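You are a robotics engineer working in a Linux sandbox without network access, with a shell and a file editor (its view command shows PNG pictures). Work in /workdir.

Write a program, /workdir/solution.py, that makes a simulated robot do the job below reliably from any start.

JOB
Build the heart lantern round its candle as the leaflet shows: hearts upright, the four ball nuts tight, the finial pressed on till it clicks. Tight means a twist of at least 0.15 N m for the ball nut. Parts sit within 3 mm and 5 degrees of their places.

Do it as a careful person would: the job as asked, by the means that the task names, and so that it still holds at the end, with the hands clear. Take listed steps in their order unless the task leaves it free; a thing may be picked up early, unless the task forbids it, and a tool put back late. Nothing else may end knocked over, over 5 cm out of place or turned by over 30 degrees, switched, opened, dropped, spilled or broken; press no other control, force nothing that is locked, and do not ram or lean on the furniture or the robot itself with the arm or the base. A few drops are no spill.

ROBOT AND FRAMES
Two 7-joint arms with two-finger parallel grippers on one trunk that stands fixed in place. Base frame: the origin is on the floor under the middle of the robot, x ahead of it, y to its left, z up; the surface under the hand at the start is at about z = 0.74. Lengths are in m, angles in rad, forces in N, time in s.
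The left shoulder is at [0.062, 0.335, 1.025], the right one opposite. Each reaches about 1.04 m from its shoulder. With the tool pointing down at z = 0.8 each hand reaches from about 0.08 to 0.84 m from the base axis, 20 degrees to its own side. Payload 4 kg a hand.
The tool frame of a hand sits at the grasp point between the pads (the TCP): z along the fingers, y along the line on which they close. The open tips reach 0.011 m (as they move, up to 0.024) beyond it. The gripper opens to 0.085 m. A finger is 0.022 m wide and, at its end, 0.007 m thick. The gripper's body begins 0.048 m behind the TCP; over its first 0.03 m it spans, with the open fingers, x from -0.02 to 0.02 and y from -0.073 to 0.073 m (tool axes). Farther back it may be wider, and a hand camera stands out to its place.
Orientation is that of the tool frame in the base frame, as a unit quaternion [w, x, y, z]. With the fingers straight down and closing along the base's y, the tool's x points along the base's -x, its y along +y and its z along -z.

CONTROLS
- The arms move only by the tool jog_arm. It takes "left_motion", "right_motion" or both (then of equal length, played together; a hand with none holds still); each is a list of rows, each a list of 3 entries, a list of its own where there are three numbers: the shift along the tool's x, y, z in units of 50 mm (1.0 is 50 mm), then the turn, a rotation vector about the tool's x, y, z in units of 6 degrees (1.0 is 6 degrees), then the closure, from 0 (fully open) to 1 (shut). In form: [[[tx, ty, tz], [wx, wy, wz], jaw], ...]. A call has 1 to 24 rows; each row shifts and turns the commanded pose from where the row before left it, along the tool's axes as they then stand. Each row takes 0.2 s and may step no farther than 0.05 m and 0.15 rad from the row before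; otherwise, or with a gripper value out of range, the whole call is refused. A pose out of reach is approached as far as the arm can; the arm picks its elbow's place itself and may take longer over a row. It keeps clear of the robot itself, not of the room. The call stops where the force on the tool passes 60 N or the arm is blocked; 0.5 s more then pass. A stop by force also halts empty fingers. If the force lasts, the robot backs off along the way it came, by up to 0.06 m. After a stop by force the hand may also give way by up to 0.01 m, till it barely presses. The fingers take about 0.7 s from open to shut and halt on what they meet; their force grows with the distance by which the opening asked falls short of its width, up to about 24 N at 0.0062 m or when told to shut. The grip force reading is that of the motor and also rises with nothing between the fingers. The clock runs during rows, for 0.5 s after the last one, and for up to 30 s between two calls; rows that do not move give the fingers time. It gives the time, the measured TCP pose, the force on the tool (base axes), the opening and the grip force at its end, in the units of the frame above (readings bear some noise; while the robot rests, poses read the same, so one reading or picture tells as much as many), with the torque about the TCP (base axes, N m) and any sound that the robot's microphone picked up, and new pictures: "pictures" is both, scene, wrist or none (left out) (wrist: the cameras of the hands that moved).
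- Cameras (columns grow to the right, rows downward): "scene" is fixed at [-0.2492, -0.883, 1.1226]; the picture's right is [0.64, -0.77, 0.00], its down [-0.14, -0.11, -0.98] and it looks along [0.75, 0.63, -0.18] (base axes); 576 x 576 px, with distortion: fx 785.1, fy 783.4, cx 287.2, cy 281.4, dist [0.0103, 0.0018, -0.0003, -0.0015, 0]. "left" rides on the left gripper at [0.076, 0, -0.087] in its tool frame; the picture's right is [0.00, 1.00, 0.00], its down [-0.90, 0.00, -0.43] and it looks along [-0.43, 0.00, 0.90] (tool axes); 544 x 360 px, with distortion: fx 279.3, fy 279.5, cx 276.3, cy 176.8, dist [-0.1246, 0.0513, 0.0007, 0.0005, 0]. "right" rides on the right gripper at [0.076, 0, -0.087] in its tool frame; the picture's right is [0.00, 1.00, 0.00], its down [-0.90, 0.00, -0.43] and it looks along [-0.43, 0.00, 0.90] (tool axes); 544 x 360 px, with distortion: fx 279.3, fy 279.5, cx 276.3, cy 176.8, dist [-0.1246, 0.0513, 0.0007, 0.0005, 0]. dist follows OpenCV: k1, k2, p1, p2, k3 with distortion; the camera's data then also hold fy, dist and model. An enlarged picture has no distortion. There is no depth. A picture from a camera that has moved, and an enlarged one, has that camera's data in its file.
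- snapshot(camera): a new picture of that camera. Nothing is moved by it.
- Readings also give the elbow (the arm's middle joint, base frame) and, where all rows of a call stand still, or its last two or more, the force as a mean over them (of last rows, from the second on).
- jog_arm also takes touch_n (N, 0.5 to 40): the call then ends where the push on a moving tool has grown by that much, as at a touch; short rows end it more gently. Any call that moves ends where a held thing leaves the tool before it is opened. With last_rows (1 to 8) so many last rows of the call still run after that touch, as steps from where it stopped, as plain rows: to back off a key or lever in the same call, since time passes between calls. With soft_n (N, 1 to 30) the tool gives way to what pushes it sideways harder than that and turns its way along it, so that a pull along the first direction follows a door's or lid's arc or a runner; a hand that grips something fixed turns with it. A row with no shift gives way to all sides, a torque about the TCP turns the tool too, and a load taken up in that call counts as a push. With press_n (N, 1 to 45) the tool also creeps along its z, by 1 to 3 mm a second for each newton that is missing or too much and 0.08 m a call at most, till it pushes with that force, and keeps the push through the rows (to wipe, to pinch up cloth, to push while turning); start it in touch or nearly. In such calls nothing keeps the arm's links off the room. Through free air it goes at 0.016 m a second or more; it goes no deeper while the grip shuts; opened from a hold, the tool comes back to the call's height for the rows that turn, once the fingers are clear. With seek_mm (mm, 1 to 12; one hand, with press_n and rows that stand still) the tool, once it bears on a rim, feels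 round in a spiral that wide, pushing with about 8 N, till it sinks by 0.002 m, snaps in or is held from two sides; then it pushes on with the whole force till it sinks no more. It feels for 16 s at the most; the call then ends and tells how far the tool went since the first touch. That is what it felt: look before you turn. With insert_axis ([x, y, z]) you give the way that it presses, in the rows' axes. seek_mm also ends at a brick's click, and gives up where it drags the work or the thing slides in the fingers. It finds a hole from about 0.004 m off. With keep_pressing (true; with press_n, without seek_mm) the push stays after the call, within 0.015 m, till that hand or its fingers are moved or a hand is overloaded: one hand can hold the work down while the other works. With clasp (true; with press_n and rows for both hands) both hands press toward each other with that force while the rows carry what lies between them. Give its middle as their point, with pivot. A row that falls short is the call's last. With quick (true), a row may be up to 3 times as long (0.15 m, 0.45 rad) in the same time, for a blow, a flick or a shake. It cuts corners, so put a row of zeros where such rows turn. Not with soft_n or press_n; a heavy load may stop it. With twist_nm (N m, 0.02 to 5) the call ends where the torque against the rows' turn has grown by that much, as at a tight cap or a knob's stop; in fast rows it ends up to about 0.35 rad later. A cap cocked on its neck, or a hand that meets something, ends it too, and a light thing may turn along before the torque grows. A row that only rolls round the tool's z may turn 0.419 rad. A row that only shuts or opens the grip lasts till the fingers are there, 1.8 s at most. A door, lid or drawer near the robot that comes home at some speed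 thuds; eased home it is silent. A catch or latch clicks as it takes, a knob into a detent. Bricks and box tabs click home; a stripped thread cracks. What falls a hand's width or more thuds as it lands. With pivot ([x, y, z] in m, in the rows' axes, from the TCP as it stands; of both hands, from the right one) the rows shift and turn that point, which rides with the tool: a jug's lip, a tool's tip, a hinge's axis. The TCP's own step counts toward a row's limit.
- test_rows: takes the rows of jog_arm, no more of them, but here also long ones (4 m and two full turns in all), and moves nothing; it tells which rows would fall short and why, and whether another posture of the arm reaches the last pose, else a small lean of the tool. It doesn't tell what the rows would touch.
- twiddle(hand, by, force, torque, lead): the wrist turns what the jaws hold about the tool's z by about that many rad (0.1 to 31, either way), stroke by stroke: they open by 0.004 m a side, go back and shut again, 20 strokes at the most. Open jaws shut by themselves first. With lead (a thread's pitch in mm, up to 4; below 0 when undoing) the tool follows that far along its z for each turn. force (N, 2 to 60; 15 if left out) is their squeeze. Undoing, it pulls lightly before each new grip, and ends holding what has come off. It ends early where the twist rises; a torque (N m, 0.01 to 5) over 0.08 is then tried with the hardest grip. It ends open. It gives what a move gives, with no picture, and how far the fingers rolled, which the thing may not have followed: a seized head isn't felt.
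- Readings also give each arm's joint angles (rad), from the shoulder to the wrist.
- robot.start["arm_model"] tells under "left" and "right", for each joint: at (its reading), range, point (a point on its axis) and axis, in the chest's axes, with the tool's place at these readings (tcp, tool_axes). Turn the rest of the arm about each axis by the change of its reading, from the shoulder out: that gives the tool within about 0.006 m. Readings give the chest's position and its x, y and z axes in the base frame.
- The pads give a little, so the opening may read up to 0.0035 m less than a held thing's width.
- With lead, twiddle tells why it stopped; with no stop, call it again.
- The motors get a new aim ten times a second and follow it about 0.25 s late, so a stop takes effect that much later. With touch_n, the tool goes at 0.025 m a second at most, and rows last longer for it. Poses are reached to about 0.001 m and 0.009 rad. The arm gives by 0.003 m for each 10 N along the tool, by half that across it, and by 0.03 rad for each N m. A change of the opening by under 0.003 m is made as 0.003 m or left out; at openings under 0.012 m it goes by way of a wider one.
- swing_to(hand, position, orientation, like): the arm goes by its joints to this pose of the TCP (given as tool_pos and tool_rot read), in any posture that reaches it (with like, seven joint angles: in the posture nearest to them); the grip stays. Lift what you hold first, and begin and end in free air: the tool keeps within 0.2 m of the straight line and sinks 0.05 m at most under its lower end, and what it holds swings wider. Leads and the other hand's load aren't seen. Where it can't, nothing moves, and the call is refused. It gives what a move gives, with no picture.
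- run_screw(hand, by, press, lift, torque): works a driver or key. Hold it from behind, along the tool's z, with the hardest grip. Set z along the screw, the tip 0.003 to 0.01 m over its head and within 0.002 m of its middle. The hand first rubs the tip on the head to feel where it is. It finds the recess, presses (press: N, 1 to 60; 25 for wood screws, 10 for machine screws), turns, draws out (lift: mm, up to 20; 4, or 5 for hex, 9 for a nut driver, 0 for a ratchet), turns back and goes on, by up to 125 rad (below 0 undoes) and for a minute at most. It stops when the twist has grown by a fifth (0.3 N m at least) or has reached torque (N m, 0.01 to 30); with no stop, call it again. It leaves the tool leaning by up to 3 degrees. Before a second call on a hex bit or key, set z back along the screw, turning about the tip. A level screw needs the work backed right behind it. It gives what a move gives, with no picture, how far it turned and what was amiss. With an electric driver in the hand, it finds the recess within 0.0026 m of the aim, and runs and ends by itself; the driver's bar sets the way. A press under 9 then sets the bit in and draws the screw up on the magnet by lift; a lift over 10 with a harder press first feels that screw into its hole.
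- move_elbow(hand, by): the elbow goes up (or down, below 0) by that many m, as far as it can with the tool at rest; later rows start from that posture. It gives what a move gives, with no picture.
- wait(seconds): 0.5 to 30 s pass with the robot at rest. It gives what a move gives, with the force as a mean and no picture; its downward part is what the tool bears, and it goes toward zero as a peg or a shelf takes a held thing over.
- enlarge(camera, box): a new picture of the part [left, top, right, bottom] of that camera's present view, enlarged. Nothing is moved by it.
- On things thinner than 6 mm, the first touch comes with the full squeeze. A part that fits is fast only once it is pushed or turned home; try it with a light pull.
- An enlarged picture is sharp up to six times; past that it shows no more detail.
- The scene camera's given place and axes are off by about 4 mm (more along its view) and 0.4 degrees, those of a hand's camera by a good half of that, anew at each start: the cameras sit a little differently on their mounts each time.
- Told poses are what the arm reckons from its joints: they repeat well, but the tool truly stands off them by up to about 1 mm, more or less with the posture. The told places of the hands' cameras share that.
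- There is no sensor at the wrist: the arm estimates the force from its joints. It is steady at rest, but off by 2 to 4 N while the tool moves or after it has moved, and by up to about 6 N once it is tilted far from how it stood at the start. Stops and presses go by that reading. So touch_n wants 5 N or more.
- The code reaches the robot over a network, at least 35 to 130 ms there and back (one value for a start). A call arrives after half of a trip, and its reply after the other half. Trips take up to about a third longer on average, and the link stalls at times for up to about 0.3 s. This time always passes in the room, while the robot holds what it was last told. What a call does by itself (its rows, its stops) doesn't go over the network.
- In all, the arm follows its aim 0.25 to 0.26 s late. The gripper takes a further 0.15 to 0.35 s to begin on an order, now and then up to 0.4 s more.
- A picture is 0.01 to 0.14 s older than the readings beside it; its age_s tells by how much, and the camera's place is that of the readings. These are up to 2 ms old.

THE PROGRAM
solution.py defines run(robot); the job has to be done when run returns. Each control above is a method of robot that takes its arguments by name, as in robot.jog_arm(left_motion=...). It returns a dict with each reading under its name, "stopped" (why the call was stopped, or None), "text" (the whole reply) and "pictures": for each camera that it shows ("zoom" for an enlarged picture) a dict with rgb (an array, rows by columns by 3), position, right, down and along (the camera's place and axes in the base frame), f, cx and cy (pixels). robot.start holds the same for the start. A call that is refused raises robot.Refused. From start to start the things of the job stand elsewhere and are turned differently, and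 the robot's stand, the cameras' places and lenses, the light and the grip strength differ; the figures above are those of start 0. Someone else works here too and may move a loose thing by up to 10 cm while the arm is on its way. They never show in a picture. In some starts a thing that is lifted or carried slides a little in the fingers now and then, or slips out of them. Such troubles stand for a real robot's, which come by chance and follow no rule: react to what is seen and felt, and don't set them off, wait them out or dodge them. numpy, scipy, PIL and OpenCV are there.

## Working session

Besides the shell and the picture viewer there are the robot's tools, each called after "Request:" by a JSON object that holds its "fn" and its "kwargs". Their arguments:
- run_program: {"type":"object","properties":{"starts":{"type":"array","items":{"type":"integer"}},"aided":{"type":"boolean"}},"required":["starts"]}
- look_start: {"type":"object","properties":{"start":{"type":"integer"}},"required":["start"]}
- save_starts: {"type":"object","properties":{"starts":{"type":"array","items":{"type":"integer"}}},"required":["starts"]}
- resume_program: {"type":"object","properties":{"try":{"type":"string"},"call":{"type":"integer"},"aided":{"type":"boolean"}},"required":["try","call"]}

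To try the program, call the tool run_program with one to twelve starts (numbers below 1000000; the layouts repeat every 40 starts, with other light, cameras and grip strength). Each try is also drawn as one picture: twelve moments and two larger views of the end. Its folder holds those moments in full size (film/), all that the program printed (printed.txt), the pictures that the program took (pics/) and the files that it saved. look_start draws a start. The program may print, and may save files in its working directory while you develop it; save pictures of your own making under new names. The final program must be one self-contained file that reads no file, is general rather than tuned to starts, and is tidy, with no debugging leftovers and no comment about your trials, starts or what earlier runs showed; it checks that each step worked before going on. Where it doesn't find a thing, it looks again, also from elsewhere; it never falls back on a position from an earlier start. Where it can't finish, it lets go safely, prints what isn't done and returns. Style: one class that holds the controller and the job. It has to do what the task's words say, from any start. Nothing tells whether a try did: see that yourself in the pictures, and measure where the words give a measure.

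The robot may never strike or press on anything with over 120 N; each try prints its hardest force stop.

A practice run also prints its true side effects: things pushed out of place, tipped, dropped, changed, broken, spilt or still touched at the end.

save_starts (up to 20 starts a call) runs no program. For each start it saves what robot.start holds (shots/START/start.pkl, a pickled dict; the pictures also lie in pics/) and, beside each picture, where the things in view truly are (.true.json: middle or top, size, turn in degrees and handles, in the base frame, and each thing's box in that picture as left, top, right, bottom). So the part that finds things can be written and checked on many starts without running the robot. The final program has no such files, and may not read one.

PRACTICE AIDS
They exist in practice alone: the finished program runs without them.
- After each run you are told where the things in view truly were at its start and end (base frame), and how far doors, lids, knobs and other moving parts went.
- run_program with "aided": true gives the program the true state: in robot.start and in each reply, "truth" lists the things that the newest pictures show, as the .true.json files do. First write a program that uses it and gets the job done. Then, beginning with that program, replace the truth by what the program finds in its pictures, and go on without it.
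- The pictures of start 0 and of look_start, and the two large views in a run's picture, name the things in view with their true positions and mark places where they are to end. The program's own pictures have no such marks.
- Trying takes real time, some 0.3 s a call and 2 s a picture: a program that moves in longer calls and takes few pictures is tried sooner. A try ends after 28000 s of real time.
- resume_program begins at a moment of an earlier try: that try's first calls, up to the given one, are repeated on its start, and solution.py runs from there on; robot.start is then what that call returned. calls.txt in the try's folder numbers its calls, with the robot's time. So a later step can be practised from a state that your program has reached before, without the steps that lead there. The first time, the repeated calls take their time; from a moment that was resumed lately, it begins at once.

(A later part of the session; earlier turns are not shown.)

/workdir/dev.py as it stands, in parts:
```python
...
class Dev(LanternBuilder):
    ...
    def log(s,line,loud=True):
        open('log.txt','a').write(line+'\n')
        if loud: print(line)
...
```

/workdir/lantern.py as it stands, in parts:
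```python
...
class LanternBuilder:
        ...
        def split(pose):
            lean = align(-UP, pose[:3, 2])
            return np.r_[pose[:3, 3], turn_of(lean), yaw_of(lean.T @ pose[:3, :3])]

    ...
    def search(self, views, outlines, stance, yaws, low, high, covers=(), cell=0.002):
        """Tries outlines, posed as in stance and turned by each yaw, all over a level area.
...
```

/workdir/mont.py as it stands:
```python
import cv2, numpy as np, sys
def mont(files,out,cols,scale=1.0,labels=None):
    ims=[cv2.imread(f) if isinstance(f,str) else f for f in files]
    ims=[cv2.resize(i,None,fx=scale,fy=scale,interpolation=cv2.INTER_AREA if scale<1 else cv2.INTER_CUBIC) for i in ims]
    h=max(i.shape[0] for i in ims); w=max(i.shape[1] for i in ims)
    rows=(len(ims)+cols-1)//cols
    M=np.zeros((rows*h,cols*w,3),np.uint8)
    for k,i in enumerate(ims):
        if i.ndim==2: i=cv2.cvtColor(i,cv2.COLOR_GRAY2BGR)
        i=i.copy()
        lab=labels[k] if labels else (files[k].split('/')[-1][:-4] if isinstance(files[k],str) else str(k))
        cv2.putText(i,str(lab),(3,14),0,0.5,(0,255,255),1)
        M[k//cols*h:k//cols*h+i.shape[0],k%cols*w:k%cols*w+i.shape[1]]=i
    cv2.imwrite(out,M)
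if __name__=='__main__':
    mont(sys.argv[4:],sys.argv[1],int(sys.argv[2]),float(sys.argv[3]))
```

```bash
cd /workdir
awk '/CKPT nut_1/{c=1} c' runs/037_start176/log.txt | grep -n "" | awk -F: '$1<400' | sed -n '1,400p' | grep -v "locate" | awk '/#4[89][0-9] |#5[0-4][0-9] /' | cut -c1-190 | cut -d: -f2- | head -120
```

```text
  #480 t1273 l  (587.4,370.6,843.0) y124.1 t0.1 F [-1.2, 0.5, -0.8] Mz 0.0 w41.0 q0.4,-1.8   
  #481 t1275 l  (587.9,369.9,842.9) y80.2 t0.3 F [-1.4, 0.4, 0.2] Mz 0.19 w41.0 q0.2,-1.2   
  #482 t1277 l  (588.2,369.1,842.8) y36.3 t0.4 F [-0.6, 0.4, 0.0] Mz 0.0 w41.0 q0.0,-0.6   
  #483 t1279 l  (588.4,369.6,842.9) y0.0 t0.3 F [-0.1, -0.2, -0.4] Mz -0.07 w41.0 q-0.2,-0.0   
  fit106 spot #484 (588.1,368.8,764.0) y0.0 t0.0 d [-0.1  0.   0. ] q1.00
  #485 t1280 l  (589.2,369.0,807.7) y0.1 t0.1 F [-1.1, -0.5, 0.3] Mz 0.05 w41.0 q-0.2,-0.0   
  #486 t1281 l  (588.7,368.7,782.2) y0.1 t0.1 F [-0.6, -0.9, 2.2] Mz 0.01 w41.0 q-0.1,-0.0 {'touch_n': 8.0}  
  #487 t1283 l  (588.8,368.7,782.4) y0.1 t0.1 F [-0.6, -1.0, 2.6] Mz -0.01 w23.8 q-0.1,-0.0   
  #488 t1284 l  (588.8,369.1,794.7) y0.1 t0.1 F [-1.4, 0.3, -1.9] Mz -0.02 w23.8 q-0.1,-0.0   
  #489 t1286 l  (588.6,368.6,977.1) y0.1 t0.1 F [-1.0, -1.1, 0.2] Mz 0.09 w23.8 q-0.2,-0.0   
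  #490 t1288 l  (479.4,88.2,976.4) y45.6 t0.3 F [-1.1, 1.2, -0.4] Mz 0.07 w23.8 q-0.1,-1.3   
  #491 t1289 l  (479.9,88.0,956.0) y45.5 t0.1 F [0.0, -0.1, 1.0] Mz 0.03 w23.8 q-0.1,-1.3   
  fit107 spot #492 (532.1,31.0,888.0) y-0.4 t0.0 d [-0.4  0.1  0. ] q1.00
  fit108 find_stud #493 (478.2,86.6,896.0) y-0.4 t0.0 d [0.7 0.2 0. ] q1.00
  fit109 sight #494 (479.5,87.3,938.4) y45.4 t0.3 d [ 0.4 -0.3  0.4] q0.88
  fit110 sight #494 (479.6,87.3,938.5) y45.4 t0.3 d [-0.  -0.7 -0.8] q0.88
  SIGHT #494 nut [ 0.   0.5 -0.4] 0.0deg q0.88
  #495 t1291 l  (478.5,87.5,933.5) y45.5 t0.1 F [-1.7, 0.0, 1.7] Mz 0.15 w23.8 q-0.1,-1.3   
  #497 t1292 l  (478.7,87.0,929.6) y45.5 t0.1 F [-0.4, 0.5, 1.8] Mz -0.02 w23.8 q-0.1,-1.3 {'touch_n': 5} STOP 3: touch 
  fit111 spot #498 (531.8,32.1,888.0) y-2.1 t0.0 d [-0.3 -0.1  0. ] q0.55
  fit112 sight #499 (478.7,86.2,911.4) y45.4 t0.3 d [ 0.1 -0.1  0. ] q0.98
  fit113 sight #499 (478.7,86.2,911.4) y45.4 t0.3 d [ 0.1 -0.1  0. ] q0.98
  SIGHT #499 nut [-0.   0.1 -0. ] 0.0deg q0.98
  #500 t1294 l  (478.9,88.4,942.6) y45.6 t0.1 F [0.1, -1.0, -0.7] Mz -0.05 w23.8 q-0.1,-1.3   
  #501 t1295 l  (478.6,87.9,975.5) y45.5 t0.1 F [-0.9, -0.2, 0.1] Mz 0.04 w23.8 q-0.1,-1.3   
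  #502 t1296 l  (478.6,87.8,975.8) y45.5 t0.4 F [-0.7, -0.2, -0.2] Mz 0.04 w23.8 q-0.1,-1.4   
  #503 t1297 l  (478.0,87.8,956.1) y45.5 t0.4 F [-0.1, 0.4, 1.1] Mz 0.11 w23.8 q-0.1,-1.4   
  fit114 spot #504 (529.6,33.4,888.0) y-0.5 t0.0 d [0.2 0.1 0. ] q0.99
  fit115 find_stud #505 (476.0,88.8,896.0) y-0.5 t0.0 d [ 0.9 -0.1  0. ] q0.98
  fit116 sight #506 (477.9,86.8,938.5) y45.4 t0.3 d [0.  0.1 0.1] q0.87
  fit117 sight #506 (477.9,86.8,938.5) y45.4 t0.3 d [0.  0.1 0.1] q0.87
  SIGHT #506 nut [ 0.  -0.  -0.1] 0.0deg q0.87
  #507 t1299 l  (475.7,90.2,932.7) y45.5 t0.4 F [-1.1, 0.4, 2.6] Mz 0.17 w23.8 q-0.1,-1.4   
  #509 t1300 l  (476.9,89.0,929.2) y45.5 t0.3 F [-0.8, -0.1, 1.9] Mz 0.12 w23.8 q-0.1,-1.4 {'touch_n': 5} STOP 3: touch 
  fit118 spot #510 (529.5,34.2,888.0) y-2.3 t0.0 d [-0.1 -0.3  0. ] q0.49
  fit119 sight #511 (476.6,88.6,911.6) y45.4 t0.4 d [ 0.  -0.1  0.1] q0.96
  fit120 sight #511 (476.6,88.6,911.6) y45.4 t0.4 d [ 0.  -0.1  0.1] q0.96
  SIGHT #511 nut [-0.   0.  -0.1] 0.0deg q0.96
  #512 t1302 l  (475.6,90.0,943.3) y45.5 t0.5 F [-1.1, -0.3, -2.5] Mz 0.01 w23.8 q-0.1,-1.3   
  #513 t1303 l  (475.8,89.7,976.0) y45.5 t0.5 F [-0.6, -0.4, -1.0] Mz 0.02 w23.8 q-0.1,-1.3   
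  #514 t1304 l  (475.8,89.8,975.6) y45.5 t0.5 F [-0.5, -0.4, -0.9] Mz 0.01 w23.8 q-0.1,-1.3   
  #515 t1305 l  (476.1,89.6,955.7) y45.5 t0.5 F [-0.6, 0.4, 0.9] Mz 0.16 w23.8 q-0.1,-1.3   
  fit121 spot #516 (526.4,36.0,888.0) y-0.4 t0.0 d [-0.7  0.6  0. ] q0.97
  fit122 find_stud #517 (472.8,91.3,896.0) y-0.4 t0.0 d [ 1. -0.  0.] q0.98
  fit123 sight #518 (475.7,88.6,937.8) y45.4 t0.3 d [-0.1  0.  -0. ] q0.88
  fit124 sight #518 (475.7,88.6,937.8) y45.4 t0.3 d [-0.1  0.  -0. ] q0.88
  SIGHT #518 nut [-0.  -0.1  0. ] 0.0deg q0.88
  #519 t1307 l  (472.5,92.3,932.5) y45.5 t0.5 F [-0.2, -0.6, 3.0] Mz 0.09 w23.8 q-0.1,-1.3   
  #521 t1309 l  (473.3,92.2,933.0) y45.5 t0.5 F [-0.6, 0.1, 0.9] Mz 0.22 w23.8 q-0.1,-1.3   
  #523 t1310 l  (473.7,91.6,929.0) y45.5 t0.5 F [-0.6, 0.1, 2.2] Mz 0.14 w23.8 q-0.1,-1.3 {'touch_n': 5} STOP 3: touch 
  fit125 spot #524 (526.3,37.1,888.0) y-2.0 t0.0 d [ 1.  -0.1  0. ] q0.56
  fit126 sight #525 (473.5,91.0,911.4) y45.4 t0.2 d [ 0.1 -0.   0.1] q0.95
  fit127 sight #525 (473.5,91.0,911.4) y45.4 t0.2 d [ 0.1 -0.   0.1] q0.95
  SIGHT #525 nut [ 0.   0.1 -0.1] 0.0deg q0.95
  #526 t1312 l  (473.1,92.9,943.6) y45.5 t0.5 F [0.5, 0.0, -1.4] Mz 0.03 w23.8 q-0.1,-1.3   
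  #527 t1313 l  (473.3,92.7,976.1) y45.5 t0.6 F [-1.2, -0.6, -0.7] Mz 0.03 w23.8 q-0.1,-1.3   
  #528 t1314 l  (473.2,92.7,975.6) y45.5 t0.6 F [-1.1, -0.6, -0.7] Mz 0.04 w23.8 q-0.1,-1.3   
  #529 t1315 l  (472.9,92.9,955.5) y45.5 t0.6 F [-0.6, -2.0, 0.9] Mz 0.14 w23.8 q-0.1,-1.3   
  fit128 spot #530 (522.9,38.9,888.0) y-0.1 t0.0 d [0.2 0.6 0. ] q0.97
  fit129 find_stud #531 (469.1,94.2,896.0) y-0.1 t0.0 d [1.1 0.2 0. ] q1.00
  fit130 sight #532 (472.7,91.4,937.9) y45.4 t0.5 d [-0.1 -0.  -0.1] q0.88
  fit131 sight #532 (472.7,91.4,937.9) y45.4 t0.5 d [-0.1 -0.  -0.1] q0.88
  SIGHT #532 nut [-0.1 -0.1  0.1] 0.0deg q0.88
  #533 t1317 l  (468.9,95.8,932.6) y45.5 t0.6 F [-0.1, -0.2, 2.7] Mz 0.19 w23.8 q-0.1,-1.3   
  #535 t1318 l  (469.9,95.0,933.2) y45.5 t0.6 F [-0.6, -0.1, 2.4] Mz 0.1 w23.8 q-0.1,-1.3   
  #537 t1320 l  (469.4,94.9,929.5) y45.5 t0.6 F [-0.5, 1.2, 1.4] Mz 0.2 w23.8 q-0.1,-1.3 {'touch_n': 5} STOP 3: touch 
  fit132 spot #538 (522.7,40.2,888.0) y-1.9 t0.0 d [1.  0.1 0. ] q0.49
  fit133 sight #539 (469.5,94.1,911.4) y45.4 t0.5 d [ 0.1 -0.   0.1] q0.96
  fit134 sight #539 (469.5,94.1,911.4) y45.4 t0.5 d [0.5 0.4 0.6] q0.96
  SIGHT #539 nut [ 0.   0.1 -0.1] 0.0deg q0.96
  #540 t1321 l  (469.7,94.5,943.1) y45.6 t0.3 F [-0.1, -0.4, -0.8] Mz -0.04 w23.8 q-0.1,-1.3   
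  TROUBLE #540 a nut couldn't be set on its stud | stretch>attempt>advance>fit_nut>set_on_stud
  #542 t1322 l  (469.4,94.6,982.6) y45.6 t0.2 F [-0.7, 0.1, -1.4] Mz 0.03 w23.8 q-0.1,-1.3   
  #543 t1325 l  (587.8,369.7,983.4) y0.3 t0.4 F [-1.7, -0.8, -0.3] Mz 0.03 w23.8 q-0.1,0.0   
  #544 t1327 l  (587.8,369.9,801.9) y0.5 t0.4 F [-0.6, 0.8, 0.7] Mz 0.04 w23.8 q-0.1,-0.0   
  #545 t1329 l  (588.1,370.3,782.1) y0.5 t0.4 F [0.0, -1.0, 1.6] Mz 0.04 w23.8 q-0.1,-0.0 {'touch_n': 5} STOP 6: touch 
  #546 t1330 l  (588.1,370.3,782.0) y0.5 t0.4 F [0.2, -1.1, 1.1] Mz 0.05 w41.0 q-0.1,-0.0   
  #547 t1332 l  (588.5,369.6,832.7) y0.5 t0.4 F [-1.3, -0.2, -1.3] Mz -0.03 w41.0 q-0.1,-0.0   
  #548 t1333 l  (588.4,369.2,834.5) y0.5 t0.4 F [-1.0, -1.6, -1.3] Mz 0.1 w41.0 q-0.1,-0.0   
  #549 t1334 l  (588.0,369.9,833.6) y-43.6 t0.4 F [-0.4, 0.3, 0.6] Mz 0.09 w41.0 q-0.3,0.6   
```

```bash
cd /workdir && python3 mont.py v/a.png 2 0.8 runs/037_start176/fit107_spot.jpg runs/037_start176/fit111_spot.jpg runs/037_start176/fit108_find_stud.jpg runs/037_start176/fit112_sight.jpg; cat > t40.py <<'E'
import re,sys,glob
for f in sorted(glob.glob('runs/037_start*/log.txt')):
    L=open(f).read().split('\n'); print(f[9:17],end=' ')
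    for i,l in enumerate(L):
        if 'CKPT nut' in l: print('|',end=' ')
        if 'find_stud' in l and 'fit' in l[:6]:
            sp=[x for x in L[i-3:i] if ' spot ' in x][-1]; nx=[x for x in L[i+1:i+14] if ' spot ' in x]
            if not nx: continue
            g=lambda x:[float(v) for v in re.search(r'\(([-\d.]+),([-\d.]+),[-\d.]+\) y([-\d.]+).*q([\d.]+)',x).groups()]
            a,b=g(sp),g(nx[0]); print('%.1f/%.1f/%.2f'%(((a[0]-b[0])**2+(a[1]-b[1])**2)**.5,b[2]-a[2],b[3]),end=' ')
    print()
E
python3 t40.py | cut -c1-420
```

```text
start160 
start167 
start169 1.2/0.3/1.00 | 0.2/0.0/0.73 | 3.5/-0.1/1.00 3.2/0.1/1.00 3.3/0.0/0.96 3.4/0.0/0.93 0.8/-0.3/0.58 | 0.1/-0.2/0.85 | 
start170 0.3/0.3/0.99 | 0.2/-0.1/0.77 | 3.0/-0.5/1.00 3.5/0.1/0.93 3.4/0.1/0.85 5.2/-2.6/0.79 3.6/-0.1/0.90 1.8/0.1/0.94 3.6/-0.1/0.97 5.9/-3.0/0.55 
start172 0.2/0.0/0.98 | 0.0/0.1/0.76 | 3.5/-1.7/0.53 2.8/-1.8/0.53 2.8/-1.8/0.52 3.4/-1.8/0.50 3.2/-1.9/0.52 3.2/-2.0/0.52 3.2/-1.9/0.53 3.2/-1.9/0.52 3.4/-2.0/0.53 3.3/-1.9/0.52 2.7/-1.9/0.51 3.4/-2.0/0.54 2.9/-1.9/0.53 3.4/-2.0/0.55 3.4/-2.1/0.51 2.1/-0.5/0.52 | 0.5/-0.3/0.87 | 
start173 0.3/-0.2/0.98 | 0.8/-0.1/0.72 | 3.7/0.2/1.00 4.1/0.2/1.00 4.0/0.0/0.96 3.4/0.1/0.89 3.5/0.0/0.96 3.3/0.1/0.93 3.6/-1.4/0.85 3.0/0.0/0.88 2.9/-1.7/0.56 3.3/-1.7/0.55 2.7/-1.8/0.57 3.0/-1.8/0.57 
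start174 0.7/-0.3/0.98 | 0.7/-0.2/0.86 | 0.6/0.1/0.87 | 0.7/-1.1/0.64 0.4/-0.9/0.63 | 
start175 0.4/0.1/1.00 | 0.3/-0.2/0.78 | 2.4/0.2/0.85 3.3/0.2/0.83 3.8/-0.7/0.83 2.2/0.4/0.83 3.2/0.1/0.86 3.3/0.2/0.78 3.3/0.2/0.83 3.2/0.1/0.79 2.8/-1.5/0.51 2.7/-1.5/0.55 2.6/-1.6/0.51 2.7/-1.7/0.56 1.5/-0.4/0.59 1.2/-0.4/0.57 | 1.2/-0.2/0.45 
start176 0.2/0.0/1.00 | 0.2/-0.2/0.82 | 0.9/0.1/0.80 | 1.1/-1.7/0.55 0.8/-1.8/0.49 1.1/-1.6/0.56 1.3/-1.8/0.49 1.1/-1.6/0.55 1.0/-1.6/0.60 1.0/-1.7/0.52 1.2/-1.6/0.60 1.0/-1.7/0.52 1.1/-1.6/0.56 0.8/0.0/0.88 | 
start177 0.4/0.3/0.96 | 
start178 0.7/0.2/1.00 | 0.2/0.1/0.82 | 
start179 0.2/0.0/1.00 | 0.3/-0.3/0.66 | 4.2/-2.0/0.58 3.8/-1.7/0.56 3.5/-1.7/0.55 3.1/-1.7/0.52 3.8/0.0/1.00 3.7/-0.1/1.00 3.4/0.1/1.00 4.1/0.0/1.00 1.8/-0.3/0.58 | 0.9/-0.2/0.85 | 
```

View /workdir/v/a.png

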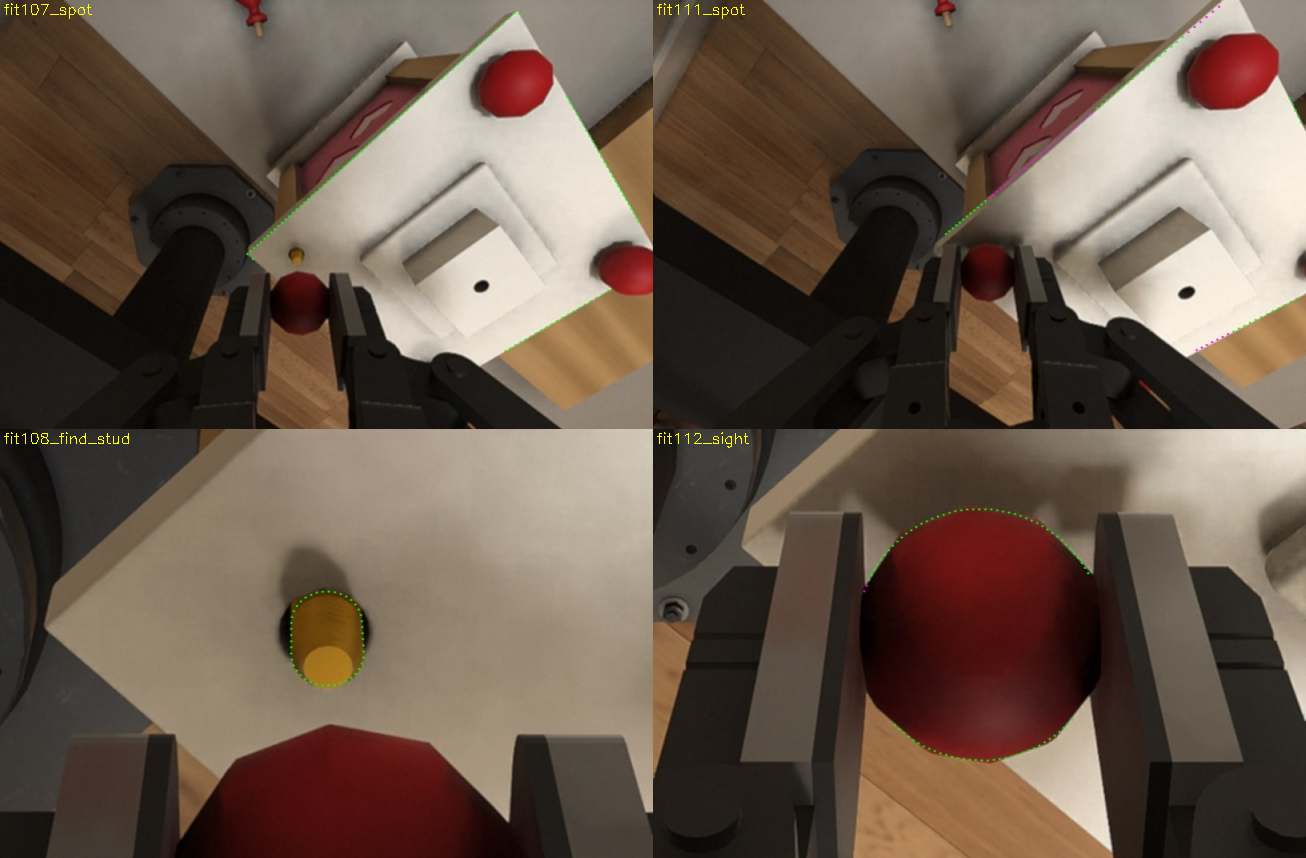

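```bash
cd /workdir && awk '/CKPT nut_2/{c=1} c' runs/037_start169/log.txt | awk '/find_stud/{d++} d>=1 && d<=5' | grep -v "locate\|sight #" | cut -c1-175 | head -75
```

```text
  fit102 find_stud #515 (544.4,41.6,896.0) y-1.4 t0.0 d [1.3 0.2 0. ] q1.00
  SIGHT #516 nut [ 0.3  0.2 -1.2] 0.0deg q0.99
  #517 t1162 l  (544.8,41.3,932.4) y43.6 t0.4 F [0.7, 0.7, 2.0] Mz 0.23 w23.6 q0.1,-1.2   
  #519 t1163 l  (545.3,40.6,928.9) y43.7 t0.3 F [0.7, -0.1, 1.5] Mz 0.04 w23.6 q0.1,-1.2 {'touch_n': 5} STOP 3: touch 
  fit105 spot #520 (489.5,-10.0,888.0) y-1.5 t0.0 d [ 0.4 -0.1  0. ] q1.00
  SIGHT #521 nut [-0.1  0.  -0.6] 0.0deg q0.99
  #522 t1165 l  (544.3,41.2,942.4) y43.7 t0.5 F [0.4, -0.1, 0.8] Mz 0.02 w23.6 q0.2,-1.2   
  #523 t1166 l  (544.1,41.5,975.3) y43.7 t0.4 F [-1.1, 0.6, -0.3] Mz -0.04 w23.6 q0.2,-1.2   
  #524 t1167 l  (544.0,41.4,975.1) y43.7 t0.5 F [-0.8, 0.7, -0.2] Mz -0.01 w23.6 q0.2,-1.2   
  #525 t1168 l  (543.9,41.5,954.5) y43.7 t0.3 F [0.7, -0.7, 0.3] Mz -0.1 w23.6 q0.2,-1.2   
  fit108 spot #526 (488.8,-7.6,888.0) y-0.2 t0.0 d [ 0.5 -1.3  0. ] q0.78
  fit109 find_stud #527 (545.2,47.5,896.0) y-0.2 t0.0 d [1.2 0.3 0. ] q1.00
  SIGHT #528 nut [-0.  0. -0.] 0.0deg q0.99
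  #529 t1170 l  (545.5,47.3,932.4) y43.7 t0.3 F [0.1, 0.1, -0.6] Mz -0.05 w23.6 q0.2,-1.2   
  #531 t1172 l  (545.4,47.3,928.3) y43.7 t0.3 F [0.0, -0.2, 0.2] Mz 0.01 w23.6 q0.2,-1.2 {'touch_n': 5} STOP 3: touch 
  fit112 spot #532 (491.0,-5.3,888.0) y-0.1 t0.0 d [ 2.2 -2.4  0. ] q1.00
  SIGHT #533 nut [ 0.  -0.  -0.3] 0.0deg q0.99
  #534 t1174 l  (545.5,47.3,942.5) y43.7 t0.3 F [-1.0, 0.8, 0.5] Mz -0.06 w23.6 q0.2,-1.2   
  #535 t1175 l  (544.8,47.0,975.5) y43.7 t0.3 F [0.0, -0.1, 0.1] Mz -0.2 w23.6 q0.2,-1.2   
  #536 t1176 l  (545.4,48.1,975.2) y43.7 t0.2 F [-0.7, 0.0, -0.6] Mz -0.2 w23.6 q0.2,-1.2   
  #537 t1177 l  (544.9,48.1,954.5) y43.7 t0.3 F [0.6, 0.4, 0.5] Mz -0.11 w23.6 q0.2,-1.2   
  fit115 spot #538 (491.4,-2.1,888.0) y1.5 t0.0 d [ 0.4 -1.7  0. ] q0.81
  fit116 find_stud #539 (546.2,54.4,896.0) y1.5 t0.0 d [1.2 0.1 0. ] q0.98
  SIGHT #540 nut [-0.1  0.   0.2] 0.0deg q1.00
  #541 t1179 l  (546.5,53.9,931.7) y43.7 t0.2 F [-0.5, 1.1, 0.9] Mz 0.11 w23.6 q0.2,-1.2   
  #543 t1180 l  (546.5,54.6,928.6) y43.7 t0.2 F [0.0, 1.3, 1.3] Mz 0.09 w23.6 q0.2,-1.2 {'touch_n': 5} STOP 3: touch 
  fit119 spot #544 (493.7,0.2,888.0) y1.5 t0.0 d [-0.1 -0.   0. ] q0.96
  SIGHT #545 nut [ 0.  -0.1 -0.3] 0.0deg q0.97
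  #546 t1182 l  (546.2,54.0,942.1) y43.7 t0.2 F [-0.8, 1.0, 1.1] Mz -0.05 w23.6 q0.2,-1.2   
  #547 t1183 l  (546.3,54.0,975.0) y43.7 t0.2 F [0.4, 0.3, 1.3] Mz -0.11 w23.6 q0.2,-1.2   
  #548 t1184 l  (546.2,54.1,974.5) y43.7 t0.3 F [0.2, 0.6, 1.4] Mz -0.1 w23.6 q0.2,-1.2   
  #549 t1185 l  (546.4,54.3,954.3) y43.7 t0.3 F [0.6, 0.8, 1.0] Mz -0.06 w23.6 q0.2,-1.2   
  fit122 spot #550 (494.1,2.3,888.0) y2.8 t0.0 d [-0.8 -1.5  0. ] q0.83
  fit123 find_stud #551 (547.6,60.2,896.0) y2.8 t0.0 d [1.2 0.3 0. ] q1.00
  SIGHT #552 nut [-0.1  0.   0.1] 0.0deg q0.96
  #553 t1187 l  (547.8,59.7,932.0) y43.7 t0.3 F [-0.2, 0.3, 0.1] Mz 0.01 w23.6 q0.2,-1.2   
  #555 t1188 l  (548.1,60.1,927.8) y43.7 t0.2 F [0.3, 0.3, 0.1] Mz 0.02 w23.6 q0.2,-1.2 {'touch_n': 5} STOP 3: touch 
  fit126 spot #556 (496.5,4.7,888.0) y2.8 t0.0 d [-0.  0.  0.] q0.93
  SIGHT #557 nut [ 0.1 -0.  -0.2] 0.0deg q0.96
  #558 t1190 l  (547.3,60.2,942.0) y43.7 t0.3 F [-0.7, 0.8, -1.2] Mz -0.01 w23.6 q0.2,-1.2   
  TROUBLE #558 a nut couldn't be set on its stud | stretch>attempt>advance>fit_nut>set_on_stud
== CKPT trouble1 call 559 t 1190.1 real 2854
  #560 t1191 l  (547.8,60.9,982.1) y43.7 t0.3 F [-0.9, 1.2, 0.1] Mz -0.25 w23.6 q0.2,-1.2   
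  #561 t1193 l  (592.3,123.2,981.7) y14.6 t0.3 F [-0.7, 1.4, 1.0] Mz -0.06 w23.6 q0.0,-0.6   
  #562 t1195 l  (636.3,186.5,982.5) y-14.7 t0.5 F [0.7, 0.4, 0.7] Mz -0.07 w23.6 q-0.1,-0.0   
  #563 t1197 l  (636.1,186.4,800.5) y-14.7 t0.5 F [-0.7, 0.3, 1.9] Mz -0.03 w23.6 q-0.1,-0.0   
  #564 t1199 l  (636.1,186.1,781.3) y-14.7 t0.5 F [0.0, 0.5, 1.5] Mz 0.06 w23.2 q-0.0,-0.0 {'touch_n': 5} STOP 6: touch 
  #565 t1200 l  (636.2,186.1,781.3) y-14.7 t0.5 F [0.3, 0.6, 1.3] Mz 0.06 w41.2 q-0.0,-0.0   
  #566 t1202 l  (636.3,186.4,831.8) y-14.7 t0.3 F [0.1, 0.7, 0.4] Mz -0.16 w41.2 q-0.1,-0.0   
  #567 t1203 l  (636.4,186.4,834.2) y-14.7 t0.5 F [0.0, 0.8, 0.4] Mz -0.21 w41.2 q-0.1,-0.0   
  #568 t1205 l  (636.1,186.4,833.9) y-57.2 t0.1 F [0.1, 1.3, -1.2] Mz 0.03 w41.2 q-0.2,0.6   
  #569 t1206 l  (636.3,186.9,833.8) y-99.7 t0.3 F [-0.8, 0.9, 0.6] Mz -0.07 w41.2 q-0.4,1.3   
  #570 t1208 l  (635.9,186.0,834.3) y-135.0 t0.1 F [1.1, 0.2, 0.2] Mz -0.08 w41.2 q-0.6,1.8   
  #571 t1210 l move_elbow (635.9,186.1,834.3) y-134.8 t0.1 F [0.8, 0.3, 0.1] Mz -0.15 w41.2 q-0.3,1.9 {'by': 0.2}  
  fit129 spot #572 (636.5,186.5,764.0) y0.0 t0.0 d [-0.  -0.3  0. ] q1.00
  #574 t1212 l  (636.5,185.3,834.5) y-92.4 t0.2 F [1.3, 0.5, 0.2] Mz -0.01 w41.2 q-0.1,1.3   
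  #575 t1214 l  (636.5,186.0,833.7) y-50.1 t0.3 F [-0.3, 0.8, -0.8] Mz -0.11 w41.2 q0.1,0.7   
  #576 t1216 l  (636.4,185.7,834.4) y-14.6 t0.4 F [0.6, 0.7, -0.8] Mz -0.04 w41.2 q0.2,0.1   
  #577 t1217 l  (636.5,185.9,834.1) y-14.6 t0.4 F [0.7, 0.9, -0.8] Mz -0.05 w41.2 q0.2,0.1   
  #579 t1219 l  (636.9,186.1,833.7) y27.8 t0.2 F [0.0, 0.4, -0.2] Mz -0.19 w41.2 q0.4,-0.5   
  #580 t1221 l  (636.6,185.9,834.2) y70.4 t0.3 F [0.9, 2.0, 0.1] Mz -0.07 w41.2 q0.6,-1.1   
  #581 t1222 l move_elbow (636.7,186.2,833.8) y70.3 t0.2 F [0.4, 1.2, 0.2] Mz 0.15 w41.2 q0.3,-1.3 {'by': 0.2}  
  #582 t1224 l  (636.5,186.4,833.8) y105.8 t0.2 F [0.2, -0.7, 0.7] Mz -0.07 w41.2 q0.5,-1.8   
  #583 t1226 l  (636.5,186.4,833.9) y105.7 t0.2 F [0.1, -0.7, 0.6] Mz -0.07 w41.2 q0.5,-1.8   
  fit130 examine #584 (636.2,186.3,764.8) y0.0 t0.0 d [-0.3 -0.2  0.8] q0.99
  EXAMINE #584 (636.2,186.3,764.0) y0.0 t0.0 tilt 0
  #585 t1227 l  (636.2,186.2,842.3) y105.7 t0.2 F [-0.2, -0.2, 0.2] Mz -0.16 w41.2 q0.5,-1.8   
  #586 t1229 l  (635.9,186.4,842.2) y63.1 t0.1 F [-0.8, 0.3, 0.8] Mz -0.14 w41.2 q0.3,-1.2   
  #587 t1231 l  (636.4,186.6,842.0) y20.3 t0.2 F [-0.1, 0.9, -0.3] Mz 0.06 w41.2 q0.1,-0.5   
  #588 t1233 l  (636.7,186.4,842.7) y-15.3 t0.3 F [-0.5, 0.1, 0.4] Mz -0.03 w41.2 q-0.1,-0.0   
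  fit131 spot #589 (635.8,186.2,764.0) y0.0 t0.0 d [ 0.2 -0.1  0. ] q1.00
  #590 t1234 l  (636.4,185.5,807.6) y-15.3 t0.2 F [1.1, 0.9, -0.4] Mz -0.16 w41.2 q-0.1,-0.0   
  #591 t1236 l  (635.5,185.9,781.6) y-15.3 t0.2 F [0.1, 0.4, -0.3] Mz -0.08 w41.2 q-0.1,-0.0 {'touch_n': 8.0}  
  #592 t1237 l  (635.6,185.9,782.6) y-15.3 t0.2 F [-0.1, -0.1, -0.5] Mz -0.12 w23.6 q-0.1,-0.0   
  #593 t1238 l  (636.3,185.3,794.5) y-15.3 t0.2 F [-0.1, 0.5, -0.7] Mz -0.19 w23.6 q-0.1,-0.0   
```

```bash
cd /workdir && python3 mont.py v/a.png 2 0.8 runs/037_start169/fit108_spot.jpg runs/037_start169/fit112_spot.jpg runs/037_start169/fit101_spot.jpg runs/037_start169/fit105_spot.jpg
```

```text
(no output)
```

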